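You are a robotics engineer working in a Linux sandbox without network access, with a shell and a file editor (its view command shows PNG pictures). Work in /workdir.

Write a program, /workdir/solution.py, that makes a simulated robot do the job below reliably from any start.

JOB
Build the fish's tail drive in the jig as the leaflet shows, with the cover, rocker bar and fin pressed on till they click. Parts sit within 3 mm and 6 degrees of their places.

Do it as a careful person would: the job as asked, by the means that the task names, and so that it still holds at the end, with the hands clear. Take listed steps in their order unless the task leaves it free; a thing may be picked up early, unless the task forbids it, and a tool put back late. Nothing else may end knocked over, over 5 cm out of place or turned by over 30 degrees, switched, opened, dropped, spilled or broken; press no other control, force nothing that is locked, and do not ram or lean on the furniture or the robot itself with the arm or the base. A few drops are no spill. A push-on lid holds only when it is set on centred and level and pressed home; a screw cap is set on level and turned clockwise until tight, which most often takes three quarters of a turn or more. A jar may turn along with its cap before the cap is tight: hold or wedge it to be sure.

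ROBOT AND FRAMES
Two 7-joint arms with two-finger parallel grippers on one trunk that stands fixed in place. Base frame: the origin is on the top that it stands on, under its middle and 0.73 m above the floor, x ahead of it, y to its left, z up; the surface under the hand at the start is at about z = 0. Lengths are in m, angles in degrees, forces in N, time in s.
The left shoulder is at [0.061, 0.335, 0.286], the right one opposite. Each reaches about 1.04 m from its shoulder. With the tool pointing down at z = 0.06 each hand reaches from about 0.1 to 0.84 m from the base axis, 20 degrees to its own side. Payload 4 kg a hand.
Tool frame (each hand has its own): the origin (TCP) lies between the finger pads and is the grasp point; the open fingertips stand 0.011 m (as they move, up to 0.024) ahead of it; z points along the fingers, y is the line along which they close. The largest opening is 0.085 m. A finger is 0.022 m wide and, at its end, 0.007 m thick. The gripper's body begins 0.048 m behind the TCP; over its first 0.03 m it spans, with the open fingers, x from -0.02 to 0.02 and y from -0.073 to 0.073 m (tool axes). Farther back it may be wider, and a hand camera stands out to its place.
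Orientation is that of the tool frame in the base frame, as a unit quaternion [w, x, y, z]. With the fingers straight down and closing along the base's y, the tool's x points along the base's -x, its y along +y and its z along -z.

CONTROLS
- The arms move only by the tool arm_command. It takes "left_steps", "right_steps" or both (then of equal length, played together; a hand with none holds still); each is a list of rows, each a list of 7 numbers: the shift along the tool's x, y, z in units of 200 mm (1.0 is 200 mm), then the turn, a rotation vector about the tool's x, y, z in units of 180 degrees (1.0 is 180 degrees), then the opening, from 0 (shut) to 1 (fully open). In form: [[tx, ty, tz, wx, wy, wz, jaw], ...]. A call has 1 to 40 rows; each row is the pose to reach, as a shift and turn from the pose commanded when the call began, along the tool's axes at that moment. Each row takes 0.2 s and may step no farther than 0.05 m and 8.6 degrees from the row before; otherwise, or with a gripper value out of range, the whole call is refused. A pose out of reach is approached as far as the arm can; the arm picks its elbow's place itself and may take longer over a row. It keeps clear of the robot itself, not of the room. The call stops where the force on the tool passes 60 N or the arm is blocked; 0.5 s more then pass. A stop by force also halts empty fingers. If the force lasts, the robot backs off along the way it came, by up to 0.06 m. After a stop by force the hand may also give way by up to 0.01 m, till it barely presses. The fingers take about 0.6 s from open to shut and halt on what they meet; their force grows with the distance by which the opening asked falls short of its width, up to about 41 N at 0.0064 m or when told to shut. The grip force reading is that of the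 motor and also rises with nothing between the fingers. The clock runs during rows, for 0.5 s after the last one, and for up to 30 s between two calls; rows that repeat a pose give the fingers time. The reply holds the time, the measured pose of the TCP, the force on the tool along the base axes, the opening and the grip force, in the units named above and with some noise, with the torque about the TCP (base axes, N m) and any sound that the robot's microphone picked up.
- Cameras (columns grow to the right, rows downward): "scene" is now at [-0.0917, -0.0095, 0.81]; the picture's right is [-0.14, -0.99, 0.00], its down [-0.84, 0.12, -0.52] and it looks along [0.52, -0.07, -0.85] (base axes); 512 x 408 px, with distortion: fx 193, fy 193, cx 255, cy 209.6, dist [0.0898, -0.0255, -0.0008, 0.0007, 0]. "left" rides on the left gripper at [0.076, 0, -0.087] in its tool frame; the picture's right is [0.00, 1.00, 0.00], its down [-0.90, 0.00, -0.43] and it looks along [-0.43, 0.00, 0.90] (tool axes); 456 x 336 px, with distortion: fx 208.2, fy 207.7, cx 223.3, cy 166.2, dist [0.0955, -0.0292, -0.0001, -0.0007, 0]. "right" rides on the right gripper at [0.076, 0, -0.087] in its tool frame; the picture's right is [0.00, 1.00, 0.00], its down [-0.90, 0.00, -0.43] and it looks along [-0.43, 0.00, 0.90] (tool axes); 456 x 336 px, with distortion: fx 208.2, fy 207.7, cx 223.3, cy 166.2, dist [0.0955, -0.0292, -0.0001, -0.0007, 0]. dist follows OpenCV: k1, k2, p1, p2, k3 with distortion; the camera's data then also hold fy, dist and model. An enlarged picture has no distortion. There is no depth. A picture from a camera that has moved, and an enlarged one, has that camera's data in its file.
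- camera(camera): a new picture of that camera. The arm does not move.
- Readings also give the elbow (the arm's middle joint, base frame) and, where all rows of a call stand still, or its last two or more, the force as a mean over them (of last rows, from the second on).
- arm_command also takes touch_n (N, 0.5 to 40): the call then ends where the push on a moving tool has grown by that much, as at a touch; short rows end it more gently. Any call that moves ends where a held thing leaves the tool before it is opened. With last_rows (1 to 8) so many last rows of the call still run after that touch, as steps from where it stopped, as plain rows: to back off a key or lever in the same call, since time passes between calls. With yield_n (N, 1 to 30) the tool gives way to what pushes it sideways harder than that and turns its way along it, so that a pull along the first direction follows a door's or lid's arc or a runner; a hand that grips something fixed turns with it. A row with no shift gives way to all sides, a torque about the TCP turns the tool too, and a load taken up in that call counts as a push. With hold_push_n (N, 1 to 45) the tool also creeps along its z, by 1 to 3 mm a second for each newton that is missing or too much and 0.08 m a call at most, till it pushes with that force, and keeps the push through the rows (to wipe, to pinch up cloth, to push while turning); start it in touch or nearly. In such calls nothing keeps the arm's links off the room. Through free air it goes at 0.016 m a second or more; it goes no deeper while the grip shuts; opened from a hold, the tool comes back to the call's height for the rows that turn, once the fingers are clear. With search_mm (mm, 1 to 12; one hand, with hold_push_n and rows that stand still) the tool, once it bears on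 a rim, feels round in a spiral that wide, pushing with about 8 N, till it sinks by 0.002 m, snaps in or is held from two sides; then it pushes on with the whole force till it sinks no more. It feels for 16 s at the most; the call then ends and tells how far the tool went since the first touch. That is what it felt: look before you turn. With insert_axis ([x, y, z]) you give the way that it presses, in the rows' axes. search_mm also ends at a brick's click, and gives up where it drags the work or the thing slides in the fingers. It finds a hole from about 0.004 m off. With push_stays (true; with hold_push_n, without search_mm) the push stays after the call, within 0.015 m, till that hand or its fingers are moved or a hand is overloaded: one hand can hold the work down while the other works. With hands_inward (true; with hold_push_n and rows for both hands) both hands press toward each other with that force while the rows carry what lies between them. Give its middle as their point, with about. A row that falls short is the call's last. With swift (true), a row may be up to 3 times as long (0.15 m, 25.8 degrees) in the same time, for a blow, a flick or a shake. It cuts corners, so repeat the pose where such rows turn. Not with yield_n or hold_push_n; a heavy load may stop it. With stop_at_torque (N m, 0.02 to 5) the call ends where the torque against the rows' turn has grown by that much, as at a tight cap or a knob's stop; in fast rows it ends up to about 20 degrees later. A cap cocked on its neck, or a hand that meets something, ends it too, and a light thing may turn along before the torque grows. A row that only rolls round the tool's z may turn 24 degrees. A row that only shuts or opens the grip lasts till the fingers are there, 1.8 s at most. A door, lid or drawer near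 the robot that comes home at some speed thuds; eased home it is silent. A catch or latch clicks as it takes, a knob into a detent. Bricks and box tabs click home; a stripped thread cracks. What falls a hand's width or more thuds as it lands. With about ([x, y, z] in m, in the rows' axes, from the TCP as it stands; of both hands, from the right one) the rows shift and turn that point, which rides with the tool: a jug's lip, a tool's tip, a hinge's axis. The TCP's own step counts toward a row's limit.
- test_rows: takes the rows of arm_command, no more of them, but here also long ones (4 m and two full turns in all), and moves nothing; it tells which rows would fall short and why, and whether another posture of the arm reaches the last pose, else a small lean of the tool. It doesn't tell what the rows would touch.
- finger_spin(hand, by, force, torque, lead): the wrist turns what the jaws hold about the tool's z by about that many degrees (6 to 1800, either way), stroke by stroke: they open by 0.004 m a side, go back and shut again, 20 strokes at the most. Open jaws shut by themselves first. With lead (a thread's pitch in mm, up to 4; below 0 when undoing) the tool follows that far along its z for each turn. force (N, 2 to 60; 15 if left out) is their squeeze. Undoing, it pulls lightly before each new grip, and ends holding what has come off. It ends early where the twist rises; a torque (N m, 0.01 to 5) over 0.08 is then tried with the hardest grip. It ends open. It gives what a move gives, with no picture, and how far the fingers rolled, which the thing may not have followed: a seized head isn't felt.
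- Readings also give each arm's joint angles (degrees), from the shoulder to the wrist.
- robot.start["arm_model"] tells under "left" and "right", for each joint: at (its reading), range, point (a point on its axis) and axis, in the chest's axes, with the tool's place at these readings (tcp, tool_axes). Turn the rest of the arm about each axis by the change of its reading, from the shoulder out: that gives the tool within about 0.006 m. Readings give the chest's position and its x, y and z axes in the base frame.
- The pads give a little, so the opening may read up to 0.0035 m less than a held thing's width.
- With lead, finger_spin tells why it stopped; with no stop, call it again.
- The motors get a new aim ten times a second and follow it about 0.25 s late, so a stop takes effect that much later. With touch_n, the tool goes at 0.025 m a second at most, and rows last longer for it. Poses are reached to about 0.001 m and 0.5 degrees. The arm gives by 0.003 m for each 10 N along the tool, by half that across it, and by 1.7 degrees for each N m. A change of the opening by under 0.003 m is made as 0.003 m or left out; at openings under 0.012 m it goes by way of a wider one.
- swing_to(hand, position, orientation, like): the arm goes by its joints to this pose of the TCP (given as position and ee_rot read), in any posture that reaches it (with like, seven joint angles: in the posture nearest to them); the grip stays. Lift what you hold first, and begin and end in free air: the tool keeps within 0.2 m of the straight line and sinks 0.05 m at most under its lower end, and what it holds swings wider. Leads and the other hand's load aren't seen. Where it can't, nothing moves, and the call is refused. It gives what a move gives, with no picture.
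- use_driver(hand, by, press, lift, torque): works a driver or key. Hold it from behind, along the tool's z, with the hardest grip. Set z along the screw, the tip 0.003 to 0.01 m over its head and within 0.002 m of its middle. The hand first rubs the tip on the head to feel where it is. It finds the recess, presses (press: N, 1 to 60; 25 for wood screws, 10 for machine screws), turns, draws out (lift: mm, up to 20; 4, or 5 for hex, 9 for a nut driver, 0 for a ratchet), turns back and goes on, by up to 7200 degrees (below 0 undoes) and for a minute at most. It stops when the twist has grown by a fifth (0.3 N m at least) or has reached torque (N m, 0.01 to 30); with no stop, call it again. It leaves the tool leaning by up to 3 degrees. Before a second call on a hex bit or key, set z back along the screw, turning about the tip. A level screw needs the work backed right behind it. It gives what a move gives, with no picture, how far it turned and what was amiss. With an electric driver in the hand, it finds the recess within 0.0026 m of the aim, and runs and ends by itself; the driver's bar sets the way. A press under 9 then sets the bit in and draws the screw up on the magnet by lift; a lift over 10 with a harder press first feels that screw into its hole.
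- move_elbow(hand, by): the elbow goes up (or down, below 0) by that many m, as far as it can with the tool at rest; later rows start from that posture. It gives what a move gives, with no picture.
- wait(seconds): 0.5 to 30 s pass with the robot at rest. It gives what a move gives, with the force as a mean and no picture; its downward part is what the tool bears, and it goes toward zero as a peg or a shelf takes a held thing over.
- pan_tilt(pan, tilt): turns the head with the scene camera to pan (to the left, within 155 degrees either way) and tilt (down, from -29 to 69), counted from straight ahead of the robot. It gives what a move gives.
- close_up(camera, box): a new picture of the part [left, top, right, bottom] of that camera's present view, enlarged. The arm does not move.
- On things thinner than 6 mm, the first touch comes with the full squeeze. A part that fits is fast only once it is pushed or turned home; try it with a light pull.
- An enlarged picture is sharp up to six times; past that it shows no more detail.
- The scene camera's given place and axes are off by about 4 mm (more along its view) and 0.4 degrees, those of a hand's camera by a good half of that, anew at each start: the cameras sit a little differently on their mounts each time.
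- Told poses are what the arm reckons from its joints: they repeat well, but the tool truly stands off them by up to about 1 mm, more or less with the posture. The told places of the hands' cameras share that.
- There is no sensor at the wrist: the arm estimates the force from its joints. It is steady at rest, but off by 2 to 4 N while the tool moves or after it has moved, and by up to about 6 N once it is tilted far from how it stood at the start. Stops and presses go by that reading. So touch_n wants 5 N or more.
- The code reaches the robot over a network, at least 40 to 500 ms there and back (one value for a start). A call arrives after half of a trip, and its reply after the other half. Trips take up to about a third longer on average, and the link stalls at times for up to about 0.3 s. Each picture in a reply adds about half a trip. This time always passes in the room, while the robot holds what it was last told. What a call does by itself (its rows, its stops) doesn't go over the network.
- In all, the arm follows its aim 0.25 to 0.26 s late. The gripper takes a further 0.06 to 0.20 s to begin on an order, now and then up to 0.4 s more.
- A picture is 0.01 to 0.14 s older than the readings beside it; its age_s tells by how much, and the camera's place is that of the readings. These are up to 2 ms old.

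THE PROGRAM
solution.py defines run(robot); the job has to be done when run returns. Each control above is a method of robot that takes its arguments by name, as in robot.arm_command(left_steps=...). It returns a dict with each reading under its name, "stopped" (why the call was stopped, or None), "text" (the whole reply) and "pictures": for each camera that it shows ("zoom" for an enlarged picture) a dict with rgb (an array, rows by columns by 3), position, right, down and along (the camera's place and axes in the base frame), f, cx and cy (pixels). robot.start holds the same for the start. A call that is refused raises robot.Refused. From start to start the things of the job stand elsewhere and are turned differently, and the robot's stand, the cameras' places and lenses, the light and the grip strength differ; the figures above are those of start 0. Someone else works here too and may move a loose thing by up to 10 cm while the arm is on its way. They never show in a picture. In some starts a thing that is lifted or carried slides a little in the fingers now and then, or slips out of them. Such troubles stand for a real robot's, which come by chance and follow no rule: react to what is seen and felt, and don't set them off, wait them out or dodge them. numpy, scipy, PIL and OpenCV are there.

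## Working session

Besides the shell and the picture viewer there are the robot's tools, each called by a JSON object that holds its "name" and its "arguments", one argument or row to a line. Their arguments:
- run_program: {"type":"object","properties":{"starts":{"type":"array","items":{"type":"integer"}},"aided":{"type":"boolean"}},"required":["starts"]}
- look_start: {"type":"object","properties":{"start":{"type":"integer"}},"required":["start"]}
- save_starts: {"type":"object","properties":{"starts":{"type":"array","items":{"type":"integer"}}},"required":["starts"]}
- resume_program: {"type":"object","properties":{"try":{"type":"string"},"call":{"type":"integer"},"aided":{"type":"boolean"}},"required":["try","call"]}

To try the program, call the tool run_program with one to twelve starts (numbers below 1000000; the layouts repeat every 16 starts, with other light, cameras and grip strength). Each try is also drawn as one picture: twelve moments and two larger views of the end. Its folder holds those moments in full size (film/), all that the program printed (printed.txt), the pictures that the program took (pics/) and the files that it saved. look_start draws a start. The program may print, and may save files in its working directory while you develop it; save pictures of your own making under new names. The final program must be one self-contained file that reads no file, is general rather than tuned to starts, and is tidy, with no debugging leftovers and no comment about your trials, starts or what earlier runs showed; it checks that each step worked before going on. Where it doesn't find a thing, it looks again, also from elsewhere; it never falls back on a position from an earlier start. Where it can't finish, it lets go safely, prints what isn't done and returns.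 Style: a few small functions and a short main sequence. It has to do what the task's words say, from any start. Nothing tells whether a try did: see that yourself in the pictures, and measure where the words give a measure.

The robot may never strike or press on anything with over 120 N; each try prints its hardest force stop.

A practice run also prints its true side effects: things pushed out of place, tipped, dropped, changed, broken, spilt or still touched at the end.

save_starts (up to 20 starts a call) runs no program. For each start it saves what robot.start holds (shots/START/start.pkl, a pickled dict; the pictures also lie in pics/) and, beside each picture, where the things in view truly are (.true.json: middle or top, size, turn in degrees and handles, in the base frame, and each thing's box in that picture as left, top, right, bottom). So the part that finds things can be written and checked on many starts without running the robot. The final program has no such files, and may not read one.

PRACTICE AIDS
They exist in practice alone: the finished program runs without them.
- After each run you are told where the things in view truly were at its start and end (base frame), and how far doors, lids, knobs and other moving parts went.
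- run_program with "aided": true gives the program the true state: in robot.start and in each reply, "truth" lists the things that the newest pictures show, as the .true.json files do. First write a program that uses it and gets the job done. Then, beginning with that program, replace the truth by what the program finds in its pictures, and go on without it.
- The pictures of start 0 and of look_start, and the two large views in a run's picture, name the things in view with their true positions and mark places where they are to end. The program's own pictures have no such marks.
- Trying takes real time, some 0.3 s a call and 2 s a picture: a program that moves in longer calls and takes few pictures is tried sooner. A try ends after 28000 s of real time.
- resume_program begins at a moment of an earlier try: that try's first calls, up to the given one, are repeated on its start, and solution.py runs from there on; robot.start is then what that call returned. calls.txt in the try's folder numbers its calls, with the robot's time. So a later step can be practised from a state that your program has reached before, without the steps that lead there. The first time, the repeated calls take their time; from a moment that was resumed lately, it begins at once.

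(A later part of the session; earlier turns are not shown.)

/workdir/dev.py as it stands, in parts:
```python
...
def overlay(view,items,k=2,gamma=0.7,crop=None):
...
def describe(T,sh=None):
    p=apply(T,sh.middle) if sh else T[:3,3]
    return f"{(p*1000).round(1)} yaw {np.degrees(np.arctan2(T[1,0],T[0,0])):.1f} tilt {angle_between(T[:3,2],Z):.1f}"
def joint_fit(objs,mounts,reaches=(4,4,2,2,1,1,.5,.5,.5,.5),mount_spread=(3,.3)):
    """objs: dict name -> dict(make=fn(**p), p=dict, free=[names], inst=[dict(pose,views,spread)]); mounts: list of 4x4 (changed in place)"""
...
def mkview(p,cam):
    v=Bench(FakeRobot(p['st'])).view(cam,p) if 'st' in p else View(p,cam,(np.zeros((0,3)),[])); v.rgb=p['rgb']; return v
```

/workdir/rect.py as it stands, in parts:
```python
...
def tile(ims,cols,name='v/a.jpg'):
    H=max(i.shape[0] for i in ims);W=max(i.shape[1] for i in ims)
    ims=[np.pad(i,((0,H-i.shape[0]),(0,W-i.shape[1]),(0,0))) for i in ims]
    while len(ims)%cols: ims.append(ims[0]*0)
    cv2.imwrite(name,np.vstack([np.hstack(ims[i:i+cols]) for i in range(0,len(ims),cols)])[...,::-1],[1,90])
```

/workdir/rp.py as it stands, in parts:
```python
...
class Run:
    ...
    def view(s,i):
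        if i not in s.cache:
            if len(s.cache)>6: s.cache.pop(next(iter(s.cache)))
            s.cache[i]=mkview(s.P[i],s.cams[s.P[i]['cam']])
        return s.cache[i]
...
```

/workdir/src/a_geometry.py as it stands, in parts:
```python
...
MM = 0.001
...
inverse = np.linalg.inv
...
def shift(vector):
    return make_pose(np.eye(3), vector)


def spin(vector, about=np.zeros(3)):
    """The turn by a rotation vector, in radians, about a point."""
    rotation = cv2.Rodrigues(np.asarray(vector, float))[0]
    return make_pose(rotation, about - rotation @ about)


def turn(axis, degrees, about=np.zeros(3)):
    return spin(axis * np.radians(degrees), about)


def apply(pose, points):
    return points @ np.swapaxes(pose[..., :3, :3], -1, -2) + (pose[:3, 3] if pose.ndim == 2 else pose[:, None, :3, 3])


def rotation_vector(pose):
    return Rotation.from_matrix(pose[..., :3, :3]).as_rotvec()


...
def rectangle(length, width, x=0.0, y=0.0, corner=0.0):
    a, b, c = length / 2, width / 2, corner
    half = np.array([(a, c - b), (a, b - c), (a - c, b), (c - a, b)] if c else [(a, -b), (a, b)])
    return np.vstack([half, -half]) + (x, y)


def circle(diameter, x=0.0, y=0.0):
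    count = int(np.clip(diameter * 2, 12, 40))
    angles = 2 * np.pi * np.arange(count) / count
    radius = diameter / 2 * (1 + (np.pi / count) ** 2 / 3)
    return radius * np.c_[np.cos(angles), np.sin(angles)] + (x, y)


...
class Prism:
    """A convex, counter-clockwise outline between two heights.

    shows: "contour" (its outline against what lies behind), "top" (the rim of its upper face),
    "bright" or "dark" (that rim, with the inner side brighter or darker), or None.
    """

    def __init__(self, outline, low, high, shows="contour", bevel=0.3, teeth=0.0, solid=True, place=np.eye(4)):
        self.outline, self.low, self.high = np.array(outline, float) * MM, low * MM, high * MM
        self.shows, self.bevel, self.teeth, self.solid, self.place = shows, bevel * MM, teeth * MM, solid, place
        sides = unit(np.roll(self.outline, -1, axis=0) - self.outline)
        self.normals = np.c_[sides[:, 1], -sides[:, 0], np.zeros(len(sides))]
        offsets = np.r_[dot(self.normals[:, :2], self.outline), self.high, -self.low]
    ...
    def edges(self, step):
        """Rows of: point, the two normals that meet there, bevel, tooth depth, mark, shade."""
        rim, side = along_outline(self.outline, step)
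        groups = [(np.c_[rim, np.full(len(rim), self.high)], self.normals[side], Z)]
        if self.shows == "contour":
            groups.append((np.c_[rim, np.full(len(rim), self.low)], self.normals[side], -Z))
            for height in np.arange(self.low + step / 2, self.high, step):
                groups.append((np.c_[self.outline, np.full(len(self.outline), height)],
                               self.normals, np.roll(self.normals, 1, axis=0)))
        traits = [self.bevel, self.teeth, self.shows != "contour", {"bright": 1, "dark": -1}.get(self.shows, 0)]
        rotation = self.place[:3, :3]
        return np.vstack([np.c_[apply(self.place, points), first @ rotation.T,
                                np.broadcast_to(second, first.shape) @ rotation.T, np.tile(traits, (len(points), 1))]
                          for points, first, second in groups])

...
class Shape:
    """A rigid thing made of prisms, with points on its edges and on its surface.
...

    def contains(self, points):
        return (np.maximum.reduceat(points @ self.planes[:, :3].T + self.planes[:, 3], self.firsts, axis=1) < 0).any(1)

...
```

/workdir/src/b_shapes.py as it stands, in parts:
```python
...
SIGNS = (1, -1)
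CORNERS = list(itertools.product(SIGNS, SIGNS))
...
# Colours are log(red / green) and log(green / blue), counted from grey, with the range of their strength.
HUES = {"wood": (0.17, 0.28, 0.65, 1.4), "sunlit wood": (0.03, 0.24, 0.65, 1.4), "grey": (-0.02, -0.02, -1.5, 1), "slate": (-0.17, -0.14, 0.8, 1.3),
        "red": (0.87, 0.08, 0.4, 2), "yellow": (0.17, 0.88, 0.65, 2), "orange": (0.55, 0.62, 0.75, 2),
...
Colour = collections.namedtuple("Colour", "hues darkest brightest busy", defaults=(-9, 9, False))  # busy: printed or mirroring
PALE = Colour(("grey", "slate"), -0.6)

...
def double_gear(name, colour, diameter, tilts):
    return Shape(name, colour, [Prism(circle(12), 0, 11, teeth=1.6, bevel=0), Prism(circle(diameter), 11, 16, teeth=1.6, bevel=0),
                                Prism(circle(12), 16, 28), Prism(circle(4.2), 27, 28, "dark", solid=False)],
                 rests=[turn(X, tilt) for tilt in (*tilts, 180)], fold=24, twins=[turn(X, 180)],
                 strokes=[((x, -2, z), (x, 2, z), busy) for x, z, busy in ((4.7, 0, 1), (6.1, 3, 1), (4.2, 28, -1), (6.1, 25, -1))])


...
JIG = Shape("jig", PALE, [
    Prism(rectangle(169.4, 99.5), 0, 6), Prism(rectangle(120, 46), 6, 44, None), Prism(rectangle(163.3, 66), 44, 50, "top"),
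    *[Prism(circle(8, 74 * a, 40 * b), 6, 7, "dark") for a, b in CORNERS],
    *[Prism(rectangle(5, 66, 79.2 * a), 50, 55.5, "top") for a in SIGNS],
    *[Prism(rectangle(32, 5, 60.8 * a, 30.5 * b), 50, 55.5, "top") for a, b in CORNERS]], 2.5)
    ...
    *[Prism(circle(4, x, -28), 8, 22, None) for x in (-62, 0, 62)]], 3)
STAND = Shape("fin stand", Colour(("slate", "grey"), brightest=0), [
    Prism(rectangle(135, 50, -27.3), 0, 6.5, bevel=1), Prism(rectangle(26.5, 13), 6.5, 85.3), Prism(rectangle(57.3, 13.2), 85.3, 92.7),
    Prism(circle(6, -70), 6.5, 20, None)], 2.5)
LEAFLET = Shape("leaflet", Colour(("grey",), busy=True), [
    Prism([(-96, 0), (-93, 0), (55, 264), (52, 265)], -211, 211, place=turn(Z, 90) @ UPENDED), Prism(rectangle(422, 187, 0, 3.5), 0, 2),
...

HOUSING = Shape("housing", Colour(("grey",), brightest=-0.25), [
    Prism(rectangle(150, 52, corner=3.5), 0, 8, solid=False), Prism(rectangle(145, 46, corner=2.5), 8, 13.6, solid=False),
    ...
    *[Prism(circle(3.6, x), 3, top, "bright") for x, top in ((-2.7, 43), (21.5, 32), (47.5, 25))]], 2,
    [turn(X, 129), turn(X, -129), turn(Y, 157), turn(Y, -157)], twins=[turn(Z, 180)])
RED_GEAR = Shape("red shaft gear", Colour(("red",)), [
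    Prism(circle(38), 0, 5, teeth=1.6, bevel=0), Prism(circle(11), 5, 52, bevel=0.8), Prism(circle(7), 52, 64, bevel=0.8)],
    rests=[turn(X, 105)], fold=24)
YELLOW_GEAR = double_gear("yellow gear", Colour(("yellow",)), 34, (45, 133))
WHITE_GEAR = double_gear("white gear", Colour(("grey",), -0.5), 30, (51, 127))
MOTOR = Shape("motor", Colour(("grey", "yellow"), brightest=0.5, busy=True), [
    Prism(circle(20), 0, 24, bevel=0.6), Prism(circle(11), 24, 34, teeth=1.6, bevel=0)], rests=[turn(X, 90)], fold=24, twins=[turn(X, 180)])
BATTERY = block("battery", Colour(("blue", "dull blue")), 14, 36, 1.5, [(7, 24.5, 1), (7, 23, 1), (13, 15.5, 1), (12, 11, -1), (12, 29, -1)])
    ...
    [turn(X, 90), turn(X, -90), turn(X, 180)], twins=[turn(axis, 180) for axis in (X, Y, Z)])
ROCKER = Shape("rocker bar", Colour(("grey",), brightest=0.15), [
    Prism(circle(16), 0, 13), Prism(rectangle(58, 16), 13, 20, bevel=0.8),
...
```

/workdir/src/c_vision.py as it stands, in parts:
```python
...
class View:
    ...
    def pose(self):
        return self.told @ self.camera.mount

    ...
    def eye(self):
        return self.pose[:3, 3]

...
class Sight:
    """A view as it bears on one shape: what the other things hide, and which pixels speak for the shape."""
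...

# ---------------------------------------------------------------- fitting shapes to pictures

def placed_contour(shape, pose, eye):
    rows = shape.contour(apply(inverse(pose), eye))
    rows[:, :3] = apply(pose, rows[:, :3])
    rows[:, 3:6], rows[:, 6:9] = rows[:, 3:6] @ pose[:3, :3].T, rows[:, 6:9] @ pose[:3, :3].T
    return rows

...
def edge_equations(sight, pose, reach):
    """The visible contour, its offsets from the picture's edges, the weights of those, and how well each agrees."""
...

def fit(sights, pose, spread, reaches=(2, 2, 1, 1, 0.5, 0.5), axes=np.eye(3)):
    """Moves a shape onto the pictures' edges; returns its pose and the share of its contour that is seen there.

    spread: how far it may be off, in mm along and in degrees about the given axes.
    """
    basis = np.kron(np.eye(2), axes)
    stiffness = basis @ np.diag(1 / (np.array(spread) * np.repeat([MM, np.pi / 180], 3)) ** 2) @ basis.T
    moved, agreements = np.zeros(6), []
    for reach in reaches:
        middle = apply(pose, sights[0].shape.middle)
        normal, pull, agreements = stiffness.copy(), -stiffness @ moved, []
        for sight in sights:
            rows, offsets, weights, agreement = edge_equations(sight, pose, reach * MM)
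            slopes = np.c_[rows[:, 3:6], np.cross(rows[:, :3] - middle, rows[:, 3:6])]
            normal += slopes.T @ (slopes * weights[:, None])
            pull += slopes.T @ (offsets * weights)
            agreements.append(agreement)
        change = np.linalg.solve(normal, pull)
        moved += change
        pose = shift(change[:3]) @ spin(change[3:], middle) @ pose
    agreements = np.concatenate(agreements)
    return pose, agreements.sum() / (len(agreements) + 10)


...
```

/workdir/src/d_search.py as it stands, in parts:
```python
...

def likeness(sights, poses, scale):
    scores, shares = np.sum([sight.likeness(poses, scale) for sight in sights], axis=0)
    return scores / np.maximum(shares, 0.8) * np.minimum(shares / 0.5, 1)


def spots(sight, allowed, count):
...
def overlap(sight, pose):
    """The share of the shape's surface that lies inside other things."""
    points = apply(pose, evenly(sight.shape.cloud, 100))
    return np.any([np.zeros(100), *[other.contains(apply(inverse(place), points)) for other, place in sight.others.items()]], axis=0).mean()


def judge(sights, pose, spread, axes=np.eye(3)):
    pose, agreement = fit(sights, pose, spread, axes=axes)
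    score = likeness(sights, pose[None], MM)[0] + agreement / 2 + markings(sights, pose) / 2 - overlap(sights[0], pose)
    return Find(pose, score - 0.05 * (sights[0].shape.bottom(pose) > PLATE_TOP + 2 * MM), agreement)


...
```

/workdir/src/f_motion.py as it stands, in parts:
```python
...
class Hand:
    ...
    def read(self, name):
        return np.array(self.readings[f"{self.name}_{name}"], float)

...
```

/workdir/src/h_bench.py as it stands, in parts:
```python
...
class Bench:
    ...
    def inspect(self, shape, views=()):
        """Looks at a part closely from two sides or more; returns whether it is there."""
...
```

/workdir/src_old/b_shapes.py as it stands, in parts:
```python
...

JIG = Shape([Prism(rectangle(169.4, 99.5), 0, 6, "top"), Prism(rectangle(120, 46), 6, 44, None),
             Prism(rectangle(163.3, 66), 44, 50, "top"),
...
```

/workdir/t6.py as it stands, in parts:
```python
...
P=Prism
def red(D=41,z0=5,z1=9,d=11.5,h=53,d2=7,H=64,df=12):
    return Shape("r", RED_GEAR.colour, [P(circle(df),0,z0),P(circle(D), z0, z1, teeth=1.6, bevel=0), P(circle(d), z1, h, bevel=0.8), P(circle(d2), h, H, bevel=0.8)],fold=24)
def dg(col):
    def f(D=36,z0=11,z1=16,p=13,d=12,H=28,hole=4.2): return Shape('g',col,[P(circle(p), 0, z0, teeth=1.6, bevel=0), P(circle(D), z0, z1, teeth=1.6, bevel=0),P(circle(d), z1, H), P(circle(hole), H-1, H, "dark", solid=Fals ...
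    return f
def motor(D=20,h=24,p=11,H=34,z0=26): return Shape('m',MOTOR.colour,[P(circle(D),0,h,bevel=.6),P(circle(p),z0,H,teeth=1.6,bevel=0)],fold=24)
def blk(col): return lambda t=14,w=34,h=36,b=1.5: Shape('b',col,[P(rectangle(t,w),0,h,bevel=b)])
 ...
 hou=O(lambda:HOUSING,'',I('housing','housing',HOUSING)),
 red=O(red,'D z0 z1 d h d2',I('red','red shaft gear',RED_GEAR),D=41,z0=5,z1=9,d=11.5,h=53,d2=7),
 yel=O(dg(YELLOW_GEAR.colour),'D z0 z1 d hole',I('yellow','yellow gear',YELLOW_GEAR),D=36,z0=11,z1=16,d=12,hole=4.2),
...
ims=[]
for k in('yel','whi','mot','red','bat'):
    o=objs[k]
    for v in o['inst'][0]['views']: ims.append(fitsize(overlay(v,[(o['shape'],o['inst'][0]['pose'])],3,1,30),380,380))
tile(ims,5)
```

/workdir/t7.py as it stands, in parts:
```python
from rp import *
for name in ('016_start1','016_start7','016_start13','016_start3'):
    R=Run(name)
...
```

View /workdir/v/a.jpg

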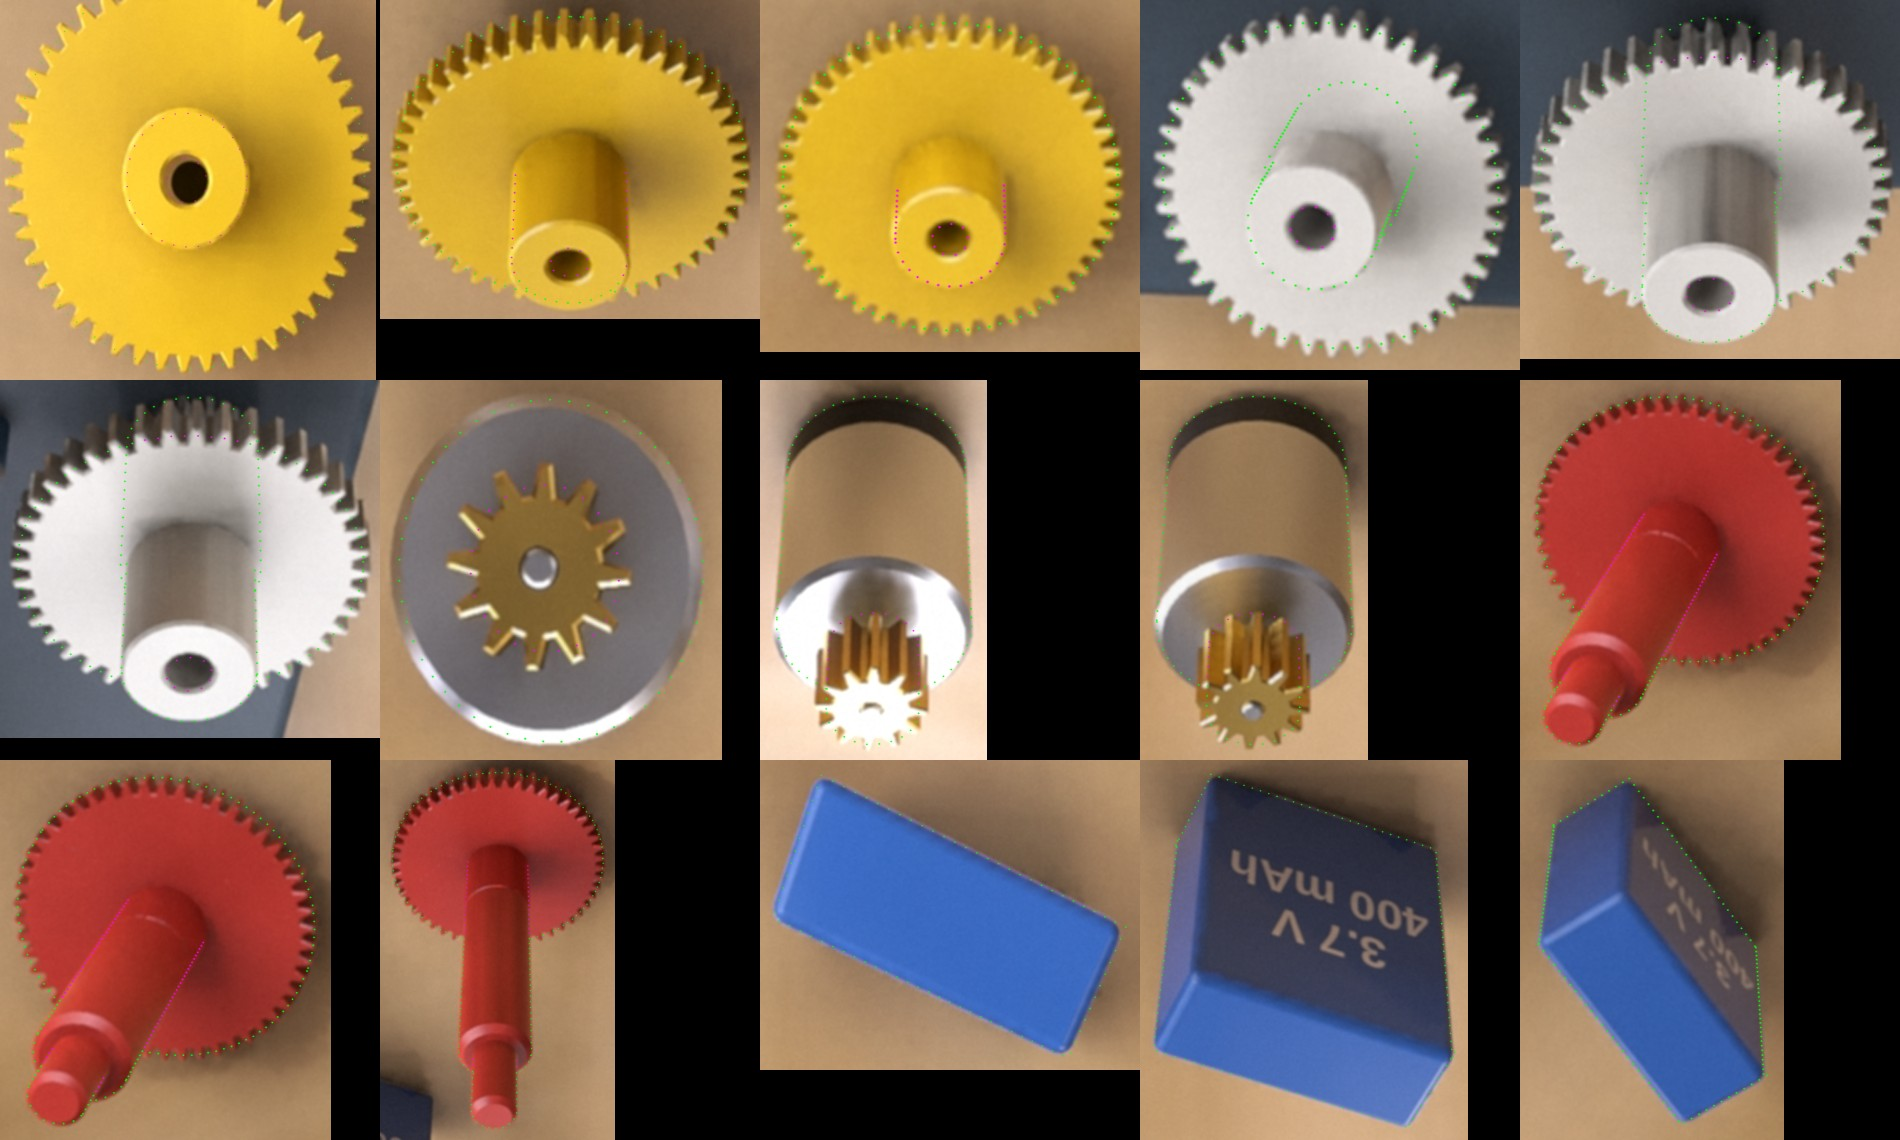

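```bash
cd /workdir && python - <<'E'
import re
p='src/a_geometry.py'; s=open(p).read()
s=s.replace('''    shows: "contour" (its outline against what lies behind), "top" (the rim of its upper face),
    "bright" or "dark" (that rim, with the inner side brighter or darker), or None.''','''    shows: "contour" (its outline against what lies behind), "faces" (the rims of both faces), "top" (the rim of
    its upper face), "bright" or "dark" (that rim, with the inner side brighter or darker), or None.''')
s=s.replace('''        if self.shows == "contour":
            groups.append((np.c_[rim, np.full(len(rim), self.low)], self.normals[side], -Z))
            for height''','''        if self.shows in ("contour", "faces"):
            groups.append((np.c_[rim, np.full(len(rim), self.low)], self.normals[side], -Z))
        if self.shows == "contour":
            for height''')
s=s.replace('''    def contains(self, points):
        return (np.maximum.reduceat(points @ self.planes[:, :3].T + self.planes[:, 3], self.firsts, axis=1) < 0).any(1)''','''    def contains(self, points, depth=0.0):
        return (np.maximum.reduceat(points @ self.planes[:, :3].T + self.planes[:, 3], self.firsts, axis=1) < -depth).any(1)''')
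open(p,'w').write(s)
p='src/d_search.py'; s=open(p).read()
s=s.replace("other.contains(apply(inverse(place), points)) for","other.contains(apply(inverse(place), points), 1.5 * MM) for")
open(p,'w').write(s)
p='t6.py'; s=open(p).read()
s=s.replace("P(circle(D), z0, z1, teeth=1.6, bevel=0), P(circle(d), z1, h, bevel=0.8), P(circle(d2), h, H, bevel=0.8)]","P(circle(D), z0, z1,'faces', teeth=1.6, bevel=0), P(circle(d), z1, h, bevel=0.8), P(circle(d2), h, H, bevel=0.8)]")
s=s.replace("P(circle(D), z0, z1, teeth=1.6, bevel=0),P(circle(d), z1, H),","P(circle(D), z0, z1,'faces', teeth=1.6, bevel=0),P(circle(d), z1, H),P(circle(d-.3),z1,H,'top',solid=False),")
s=s.replace("P(circle(p),z0,H,teeth=1.6,bevel=0)]","P(circle(D),0,h-.5,'top',solid=False),P(circle(p),z0,H,teeth=1.6,bevel=0)]")
s=s.replace("'D z0 z1 d h","'D z1 d h").replace("for k in('yel','whi','mot','red','bat')","for k in('yel','whi','mot','rec')").replace("3,1,30),380,380","2,1,30),300,300").replace("tile(ims,5)","tile(ims,6)")
open(p,'w').write(s)
E
python t6.py
```

```text
mount [0. 0. 0.] [0. 0. 0.]
mount [1.507 1.324 2.948] [ 0.243  0.064 -0.124]
jig  agree [0.41 0.53 0.57 0.53]
    [339.6 -40.9  -0.1] yaw -90.0 tilt 0.1
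hou  agree [0.59 0.65 0.59 0.68]
    [137.  135.7   0.3] yaw -145.7 tilt 0.1
red D=41.12(0.08) z1=7.76(0.16) d=11.61(0.04) h=53.10(0.18) d2=6.88(0.05) agree [0.71 0.69 0.79]
    [214.2  -0.6  -0. ] yaw -134.1 tilt 0.1
yel D=36.61(0.09) z1=15.27(0.14) d=11.63(0.05) hole=3.75(0.10) agree [0.53 0.52 0.68]
    [203.8 -82.6   0.1] yaw -146.1 tilt 0.0
whi D=31.79(0.10) z1=15.78(0.10) d=11.89(0.05) hole=4.03(0.10) agree [0.5  0.62 0.78]
    [322.9 277.2   8.1] yaw -119.2 tilt 0.0
mot D=19.68(0.05) h=23.57(0.17) p=8.88(0.13) agree [0.46 0.57 0.54]
    [ 332.6 -215.8    0.2] yaw 78.4 tilt 0.0
bat t=13.80(0.06) w=33.81(0.07) b=1.47(0.10) agree [0.59 0.76 0.76]
    [246.8  72.6   0. ] yaw 67.0 tilt 0.1
rec t=6.98(0.09) w=33.74(0.06) b=0.29(0.12) agree [0.28 0.33 0.6 ]
    [377.8 249.5   8.2] yaw -88.9 tilt 0.0
```

View /workdir/v/a.jpg

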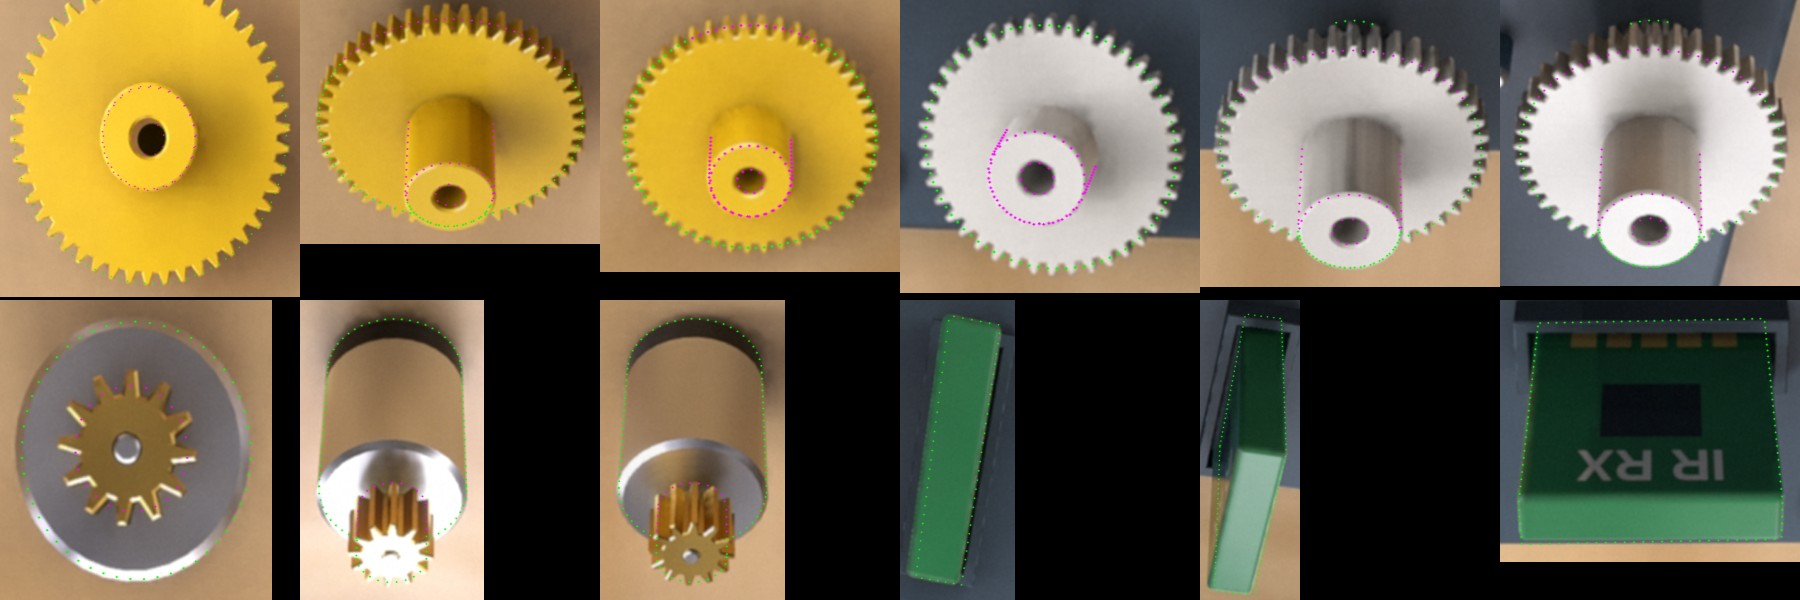

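```bash
cd /workdir && grep -h -E "mount|jig" runs/016_start*/log.txt | cut -c1-90; cat > t8.py <<'E'
from rp import *
ims=[]
for name in ('016_start1','016_start7','016_start13','016_start3'):
    R=Run(name); T=R.recs[10]['things']['jig']
    for i in (1,3,5,7): 
        v=R.view(i); im=overlay(v,[(JIG,T)],1); cv2.putText(im,f'{name} {v.camera.name} {fit([Sight(v,JIG,{})],T,(.01,)*6,(.5,))[1]:.2f}',(3,14),0,.5,(255,0,255),1); ims.append(im)
tile(ims,4)
E
python t8.py
```

```text
[42 104s] mount scene [ 1.66 -9.31 -2.24] [-0.45 -0.22  0.13]
[42 104s] mount left [-0.23  1.61 -1.65] [-0.03 -0.06  0.12]
[42 104s] mount right [3.34 2.48 0.54] [ 0.38 -0.26  0.01]
[42 104s] jig [339.8 -40.1  28. ] y-90 t0.0
[48 106s] mount scene [ -1.18 -10.29  -3.64] [-0.59 -0.13  0.55]
[48 106s] mount left [ 1.28  3.43 -4.99] [ 0.39 -0.08  0.61]
[48 106s] mount right [ 0.56  2.59 -8.01] [ 0.22 -0.6   0.11]
[48 106s] jig [339.3 -39.9  27.9] y-91 t0.0
[44 95s] mount scene [-0.73  0.86 -7.11] [ 0.01 -0.1  -0.  ]
[44 95s] mount left [2.22 0.17 1.18] [ 0.33 -0.52  0.3 ]
[44 95s] mount right [ 1.37  2.18 -1.32] [ 0.25 -0.35  0.4 ]
[44 95s] jig [340.3 -40.6  26.8] y-91 t0.0
[43 116s] mount scene [ 4.29 -2.64 -3.49] [-0.4  -0.28 -0.6 ]
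[43 116s] mount left [-1.74  2.14  5.99] [-0.35  0.65 -0.5 ]
[43 116s] mount right [-0.91  4.6  -4.1 ] [ 0.72  0.79 -0.58]
[43 116s] jig [459.5 -39.6  27.7] y-179 t0.0
```

View /workdir/v/a.jpg

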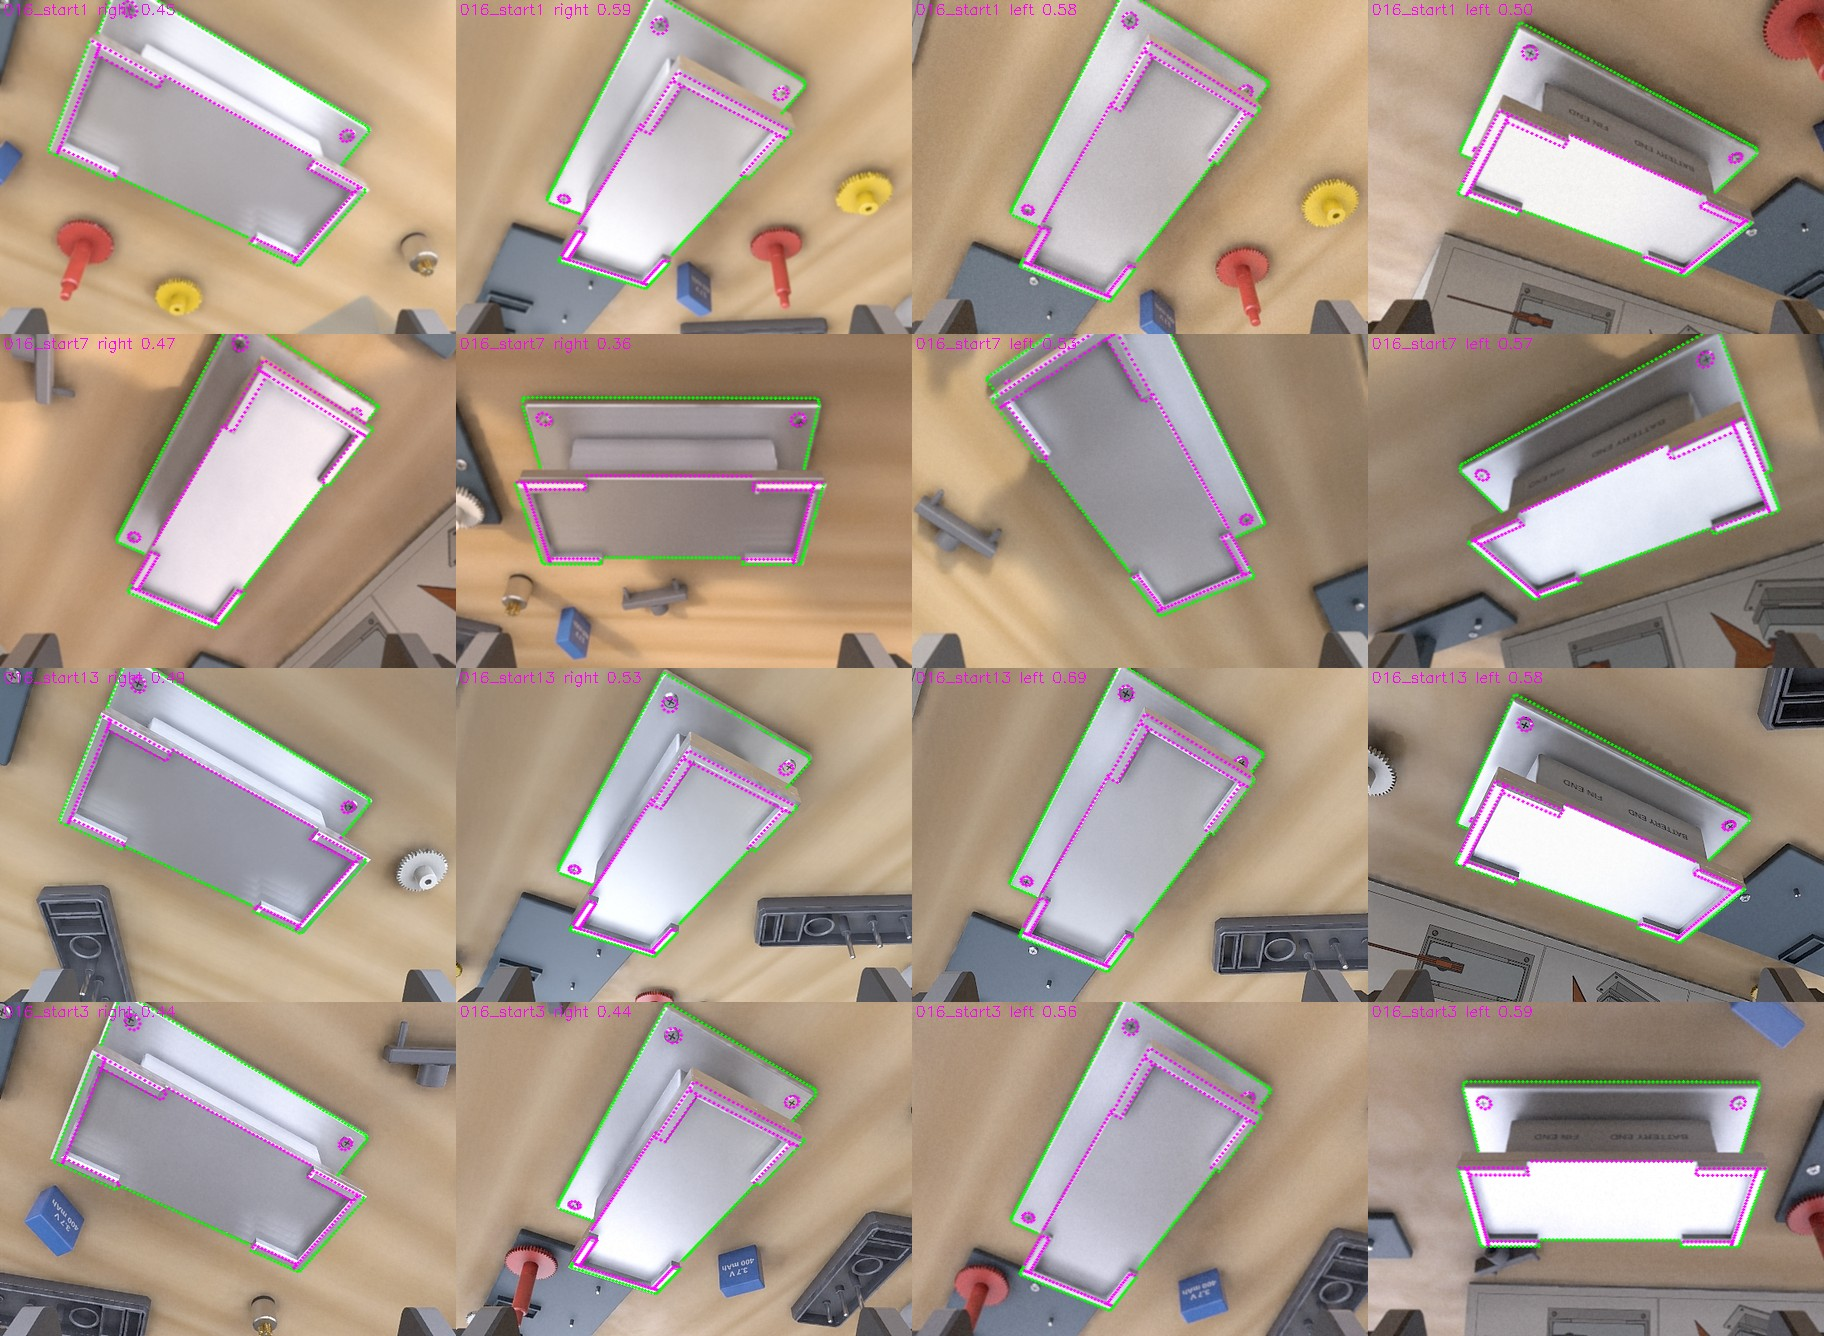

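```bash
cd /workdir && python - <<'E'
p='src/c_vision.py'; s=open(p).read()
i=s.index('def fit(sights')
s=s[:i]+'''def twist_slopes(rows, pivot, axes):
    """How far each contour point moves outward with shifts along the axes and turns about them."""
    return np.c_[rows[:, 3:6] @ axes, np.cross(rows[:, :3] - pivot, rows[:, 3:6]) @ axes]


def fit(sights, pose, spread, reaches=(2, 2, 1, 1, 0.5, 0.5), axes=np.eye(3), cameras=()):
    """Moves a shape onto the pictures' edges, and learns how the given cameras sit on their mounts.

    spread: how far it may be off, in mm along and in degrees about the given axes.
    Returns its pose, its pose as each picture has it, and the share of its contour that is seen there.
    """
    def displaced(move):
        return shift(axes @ move[:3]) @ spin(axes @ move[3:], middle) @ pose

    spreads = np.array([spread, *[VIEW_SPREAD] * len(sights), *[MOUNT_SPREAD] * len(cameras)]) * np.repeat([MM, np.pi / 180], 3)
    middle, moved, agreements = apply(pose, sights[0].shape.middle), np.zeros(spreads.shape), []
    for reach in reaches:
        normal, pull, agreements = np.diag(spreads.ravel() ** -2), -(moved / spreads ** 2).ravel(), []
        for index, sight in enumerate(sights, 1):
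            rows, offsets, weights, agreement = edge_equations(sight, displaced(moved[0] + moved[index]), reach * MM)
            slopes, view = np.zeros((len(rows), *moved.shape)), sight.view
            slopes[:, 0] = slopes[:, index] = twist_slopes(rows, middle + axes @ moved[0, :3], axes)
            if view.camera in cameras:
                slopes[:, -1 - cameras.index(view.camera)] = -twist_slopes(rows, view.eye, view.pose[:3, :3])
            slopes = slopes.reshape(len(rows), moved.size)
            normal += slopes.T @ (slopes * weights[:, None])
            pull += slopes.T @ (offsets * weights)
            agreements.extend(agreement)
        moved += np.linalg.solve(normal, pull).reshape(moved.shape)
        for camera, move in zip(cameras, moved[::-1]):
            camera.mount = shift(move[:3]) @ spin(move[3:])
    return displaced(moved[0]), [displaced(moved[0] + move) for move in moved[1:1 + len(sights)]], sum(agreements) / (len(agreements) + 10)
'''
s=s.replace('''# ---------------------------------------------------------------- fitting shapes to pictures

''','''# ---------------------------------------------------------------- fitting shapes to pictures

VIEW_SPREAD = (0.6, 0.6, 0.6, 0.15, 0.15, 0.15)  # how far a single picture may be off, in mm and degrees
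MOUNT_SPREAD = (2.5, 2.5, 2.5, 0.25, 0.25, 0.25)


''')
open(p,'w').write(s)
p='src/d_search.py'; s=open(p).read()
s=s.replace('''def likeness(sights, poses, scale):
    scores, shares = np.sum([sight.likeness(poses, scale) for sight in sights], axis=0)
''','''def likeness(sights, poses, scale):
    """The likeness of each pose over all sights. The poses may also be given for each sight apart."""
    poses = np.broadcast_to(poses, (len(sights), *poses.shape[-3:]))
    scores, shares = np.sum([sight.likeness(seen, scale) for sight, seen in zip(sights, poses)], axis=0)
''')
s=s.replace('''    pose, agreement = fit(sights, pose, spread, axes=axes)
    score = likeness(sights, pose[None], MM)[0] + agreement''','''    pose, seen, agreement = fit(sights, pose, spread, axes=axes)
    score = likeness(sights, np.array(seen)[:, None], MM)[0] + agreement''')
open(p,'w').write(s)
p='src/b_shapes.py'; s=open(p).read()
s=s.replace('''[Prism(circle(12), 0, 11, teeth=1.6, bevel=0), Prism(circle(diameter), 11, 16, teeth=1.6, bevel=0),
                                Prism(circle(12), 16, 28), Prism(circle(4.2), 27, 28, "dark", solid=False)],''','''[Prism(circle(12), 0, 12, teeth=1.6, bevel=0), Prism(circle(diameter), 12, 15.7, "faces", teeth=1.6),
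                                Prism(circle(11.8), 15.7, 28), Prism(circle(11.5), 27, 28, "top", solid=False),
                                Prism(circle(4), 27, 28, "dark", solid=False)],''')
s=s.replace('''    Prism(circle(38), 0, 5, teeth=1.6, bevel=0), Prism(circle(11), 5, 52, bevel=0.8), Prism(circle(7), 52, 64, bevel=0.8)],
    rests=[turn(X, 105)], fold=24)''','''    Prism(circle(12), 0, 4.5), Prism(circle(41), 4.5, 8, "faces", teeth=1.6), Prism(circle(11.6), 8, 53, bevel=0.8),
    Prism(circle(6.9), 53, 64, bevel=0.8)], rests=[turn(X, 20), turn(X, 107)], fold=24)''')
s=s.replace('Colour(("yellow",)), 34,','Colour(("yellow",)), 36.4,').replace('-0.5), 30, (51','-0.5), 31.8, (51')
s=s.replace('''    Prism(circle(20), 0, 24, bevel=0.6), Prism(circle(11), 24, 34, teeth=1.6, bevel=0)], rests''','''    Prism(circle(19.8), 0, 24, bevel=0.6), Prism(circle(19.6), 0, 23.4, "top", solid=False), Prism(circle(9.6), 24, 34, teeth=1.6, bevel=0)],
    rests''')
s=s.replace('"grey": (-0.02, -0.02, -1.5, 1),','"grey": (-0.02, -0.02, -1.5, 1), "charcoal": (-0.02, -0.07, 0.4, 1.2),')
s=s.replace('HOUSING = Shape("housing", Colour(("grey",), brightest=-0.25)','HOUSING = Shape("housing", Colour(("grey", "charcoal"), brightest=-0.25)')
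s=s.replace('ROCKER = Shape("rocker bar", Colour(("grey",),','ROCKER = Shape("rocker bar", Colour(("grey", "charcoal"),')
s=s.replace('PALE = Colour(("grey", "slate"), -0.6)','PALE = Colour(("grey", "charcoal", "slate"), -0.5)')
s=s.replace('Colour(("slate", "grey"), brightest=0)','Colour(("slate", "grey", "charcoal"), brightest=0)').replace('Colour(("grey",), busy=True)','Colour(("grey", "charcoal"), busy=True)')
s=s.replace('Colour(("grey",), -0.5), 31.8','Colour(("grey", "charcoal"), -0.5), 31.8').replace('Colour(("grey", "yellow"),','Colour(("grey", "charcoal", "yellow"),')
s=s.replace('[turn(X, 129), turn(X, -129), turn(Y, 157), turn(Y, -157)]','[turn(X, 90), turn(X, -90), turn(X, 129), turn(X, -129)]')
s=s.replace('Prism(rectangle(169.4, 99.5), 0, 6), Prism','Prism(rectangle(169.4, 99.5), 0, 6, "top"), Prism')
open(p,'w').write(s)
E
cat > t8.py <<'E'
from rp import *
def jig(L=169.4,W=99.5,h=6,l=163.3,w=66,z1=50,z2=55.5,t=5,cl=32,sx=74,sy=40,sd=8):
    P=Prism
    return Shape("jig", PALE, [P(rectangle(L,W), 0, h,'top'), P(rectangle(120, 46), h, 44, None), P(rectangle(l, w), 44, z1, "top"),
    *[P(circle(sd, sx * a, sy * b), h, h+1, "dark") for a, b in CORNERS],
    *[P(rectangle(t, w, (l-t)/2 * a), z1, z2, "top") for a in SIGNS],
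    *[P(rectangle(cl, t, (l/2-t-cl/2) * a, (w-t)/2 * b), z1, z2, "top") for a, b in CORNERS]], 2.5)
rng=np.random.default_rng(1); inst=[]; mounts=[]
for name,tr in (('016_start1',(.34,-.04,-90)),('016_start7',(.46,-.04,180)),('016_start13',(.34,-.04,-90)),('016_start3',(.34,-.04,-90))):
    R=Run(name); views=[mkview(R.P[i],R.cams[R.P[i]['cam']]) for i in range(9)]; cams=[R.cams[n] for n in('left','right','scene')]
    T0=shift([tr[0],tr[1],0])@turn(Z,tr[2]); S=[Sight(v,JIG,{}) for v in views]
    for k in range(3):
        for c in cams: c.mount=np.eye(4)
        T=shift(rng.normal(size=3)*(4,4,0)*MM*(k>0))@T0@turn(Z,rng.normal()*(k>0))
        T,seen,ag=fit(S,T,(10,10,.3,.02,.02,3),(8,8,6,4,4,2,2,1,1,.5,.5,.5),cameras=cams)
        print(name,describe(T),f'{ag:.2f}',*[np.r_[c.mount[:3,3]*1000,np.degrees(rotation_vector(c.mount))*10].round(1) for c in cams])
    print('    ',np.array([np.linalg.norm(apply(s,JIG.middle)-apply(T,JIG.middle))*1000 for s in seen]).round(1))
    inst+=[dict(pose=s,views=[v],spread=(.7,.7,.7,.15,.15,.15)) for s,v in list(zip(seen,views))[1:]]
import inspect
p={k:v.default for k,v in inspect.signature(jig).parameters.items()}
if len(sys.argv)>1: joint_fit(dict(j=dict(make=jig,p=p,free=list(p),inst=inst,sd=1)),[],reaches=(1,1,.5,.5,.5))
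E
python t8.py 1
```

```text
016_start1 [340.  -40.4   0.1] yaw -90.2 tilt 0.0 0.64 [-0.3  1.4  0.9 -1.  -0.6  1.8] [ 2.   0.5  3.1 -0.5 -0.7  0.8] [ 0.2  2.8  7.5  4.  -1.2  0.4]
016_start1 [340.  -40.4   0.1] yaw -90.2 tilt 0.0 0.64 [-0.3  1.4  0.9 -1.  -0.7  1.8] [ 1.8  0.6  3.  -0.3 -0.5  1. ] [ 0.2  2.8  7.5  4.  -1.2  0.4]
016_start1 [340.  -40.4   0.1] yaw -90.2 tilt 0.0 0.64 [-0.3  1.4  0.9 -1.  -0.6  1.8] [ 2.   0.5  3.1 -0.5 -0.6  0.8] [ 0.2  2.8  7.5  4.  -1.2  0.4]
     [0.5 0.2 1.1 1.8 0.7 0.8 1.  0.9 0.8]
016_start7 [459.  -39.5  -0.2] yaw -180.0 tilt 0.0 0.63 [-1.   0.2  6.7 -6.9  3.3  1.1] [ 1.   3.7 -3.2  5.5  3.1  1.1] [-1.6 -0.2  2.6 -1.8  0.2  0.8]
016_start7 [459.1 -39.5  -0.2] yaw -180.0 tilt 0.0 0.62 [-0.9 -0.   6.5 -7.1  3.3  1. ] [ 1.   3.7 -3.2  5.5  3.1  1.1] [-1.6 -0.2  2.6 -1.7  0.2  0.8]
016_start7 [459.  -39.5  -0.2] yaw -180.0 tilt 0.0 0.62 [-1.  -0.5  6.2 -7.7  3.2  1.1] [ 1.   3.7 -3.2  5.5  3.1  1. ] [-1.6 -0.2  2.6 -1.8  0.2  0.7]
     [0.2 0.5 1.  1.1 1.1 0.4 1.7 0.8 1. ]
016_start13 [339.7 -40.4  -0. ] yaw -90.2 tilt 0.0 0.68 [ 0.7  0.9 -3.9 -0.9  0.8  3.2] [-2.4  1.9 -5.3  0.4 -0.8  0.7] [-0.5  1.2  7.   1.9 -1.8  2.2]
016_start13 [339.7 -40.3  -0. ] yaw -90.1 tilt 0.0 0.67 [ 0.6  0.9 -4.  -0.9  1.   3.1] [-1.8  1.2 -5.7 -0.8 -1.6  0.1] [-0.5  1.3  7.   2.  -1.8  2.1]
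016_start13 [339.9 -36.   -0.2] yaw -90.1 tilt 0.0 0.55 [ 1.4  2.4 -4.8  4.1 -2.   2.3] [-1.8  1.  -5.4 -0.8  1.6  1.4] [ 0.3  0.4  1.   1.5 -1.9  1.7]
     [0.1 0.8 3.4 1.7 1.6 1.  1.4 2.6 2.1]
016_start3 [341.2 -40.3  -0.1] yaw -90.3 tilt 0.0 0.67 [ 0.5 -0.2  1.8  1.3 -2.   1.8] [ 0.3  0.6 -0.3 -2.4 -1.8  2.8] [-0.2  2.9 -4.7  2.5 -1.5 -1. ]
016_start3 [340.6 -40.3  -0.1] yaw -90.1 tilt 0.0 0.62 [ 0.6 -1.2  1.2 -0.7 -1.3 -1. ] [ 1.1 -0.5  1.  -4.2 -2.7  0.6] [ 0.1  3.2 -5.   2.3 -1.7 -2.4]
016_start3 [341.2 -40.3  -0.1] yaw -90.3 tilt 0.0 0.67 [ 0.5 -0.2  1.8  1.3 -2.   1.8] [ 0.3  0.6 -0.3 -2.5 -1.8  2.7] [-0.2  2.9 -4.7  2.5 -1.4 -0.9]
     [0.3 1.1 1.  1.  1.2 1.7 1.4 1.  0.9]
j L=169.39(0.12) W=99.44(0.07) h=5.89(0.20) l=163.57(0.11) w=65.75(0.05) z1=50.15(0.18) z2=55.59(0.17) t=5.05(0.02) cl=32.23(0.06) sx=73.66(0.06) sy=39.87(0.05) sd=8.12(0.06) agree [0.56 0.64 0.65 0.56 0.69 0.67 0.72 0.67 0.55 0.64 0.67 0.66]
    [340.1 -40.6   0. ] yaw -90.3 tilt 0.6
    [340.6 -41.1  -0.6] yaw -90.0 tilt 0.4
    [340.3 -41.9   1.5] yaw -90.2 tilt 0.2
```

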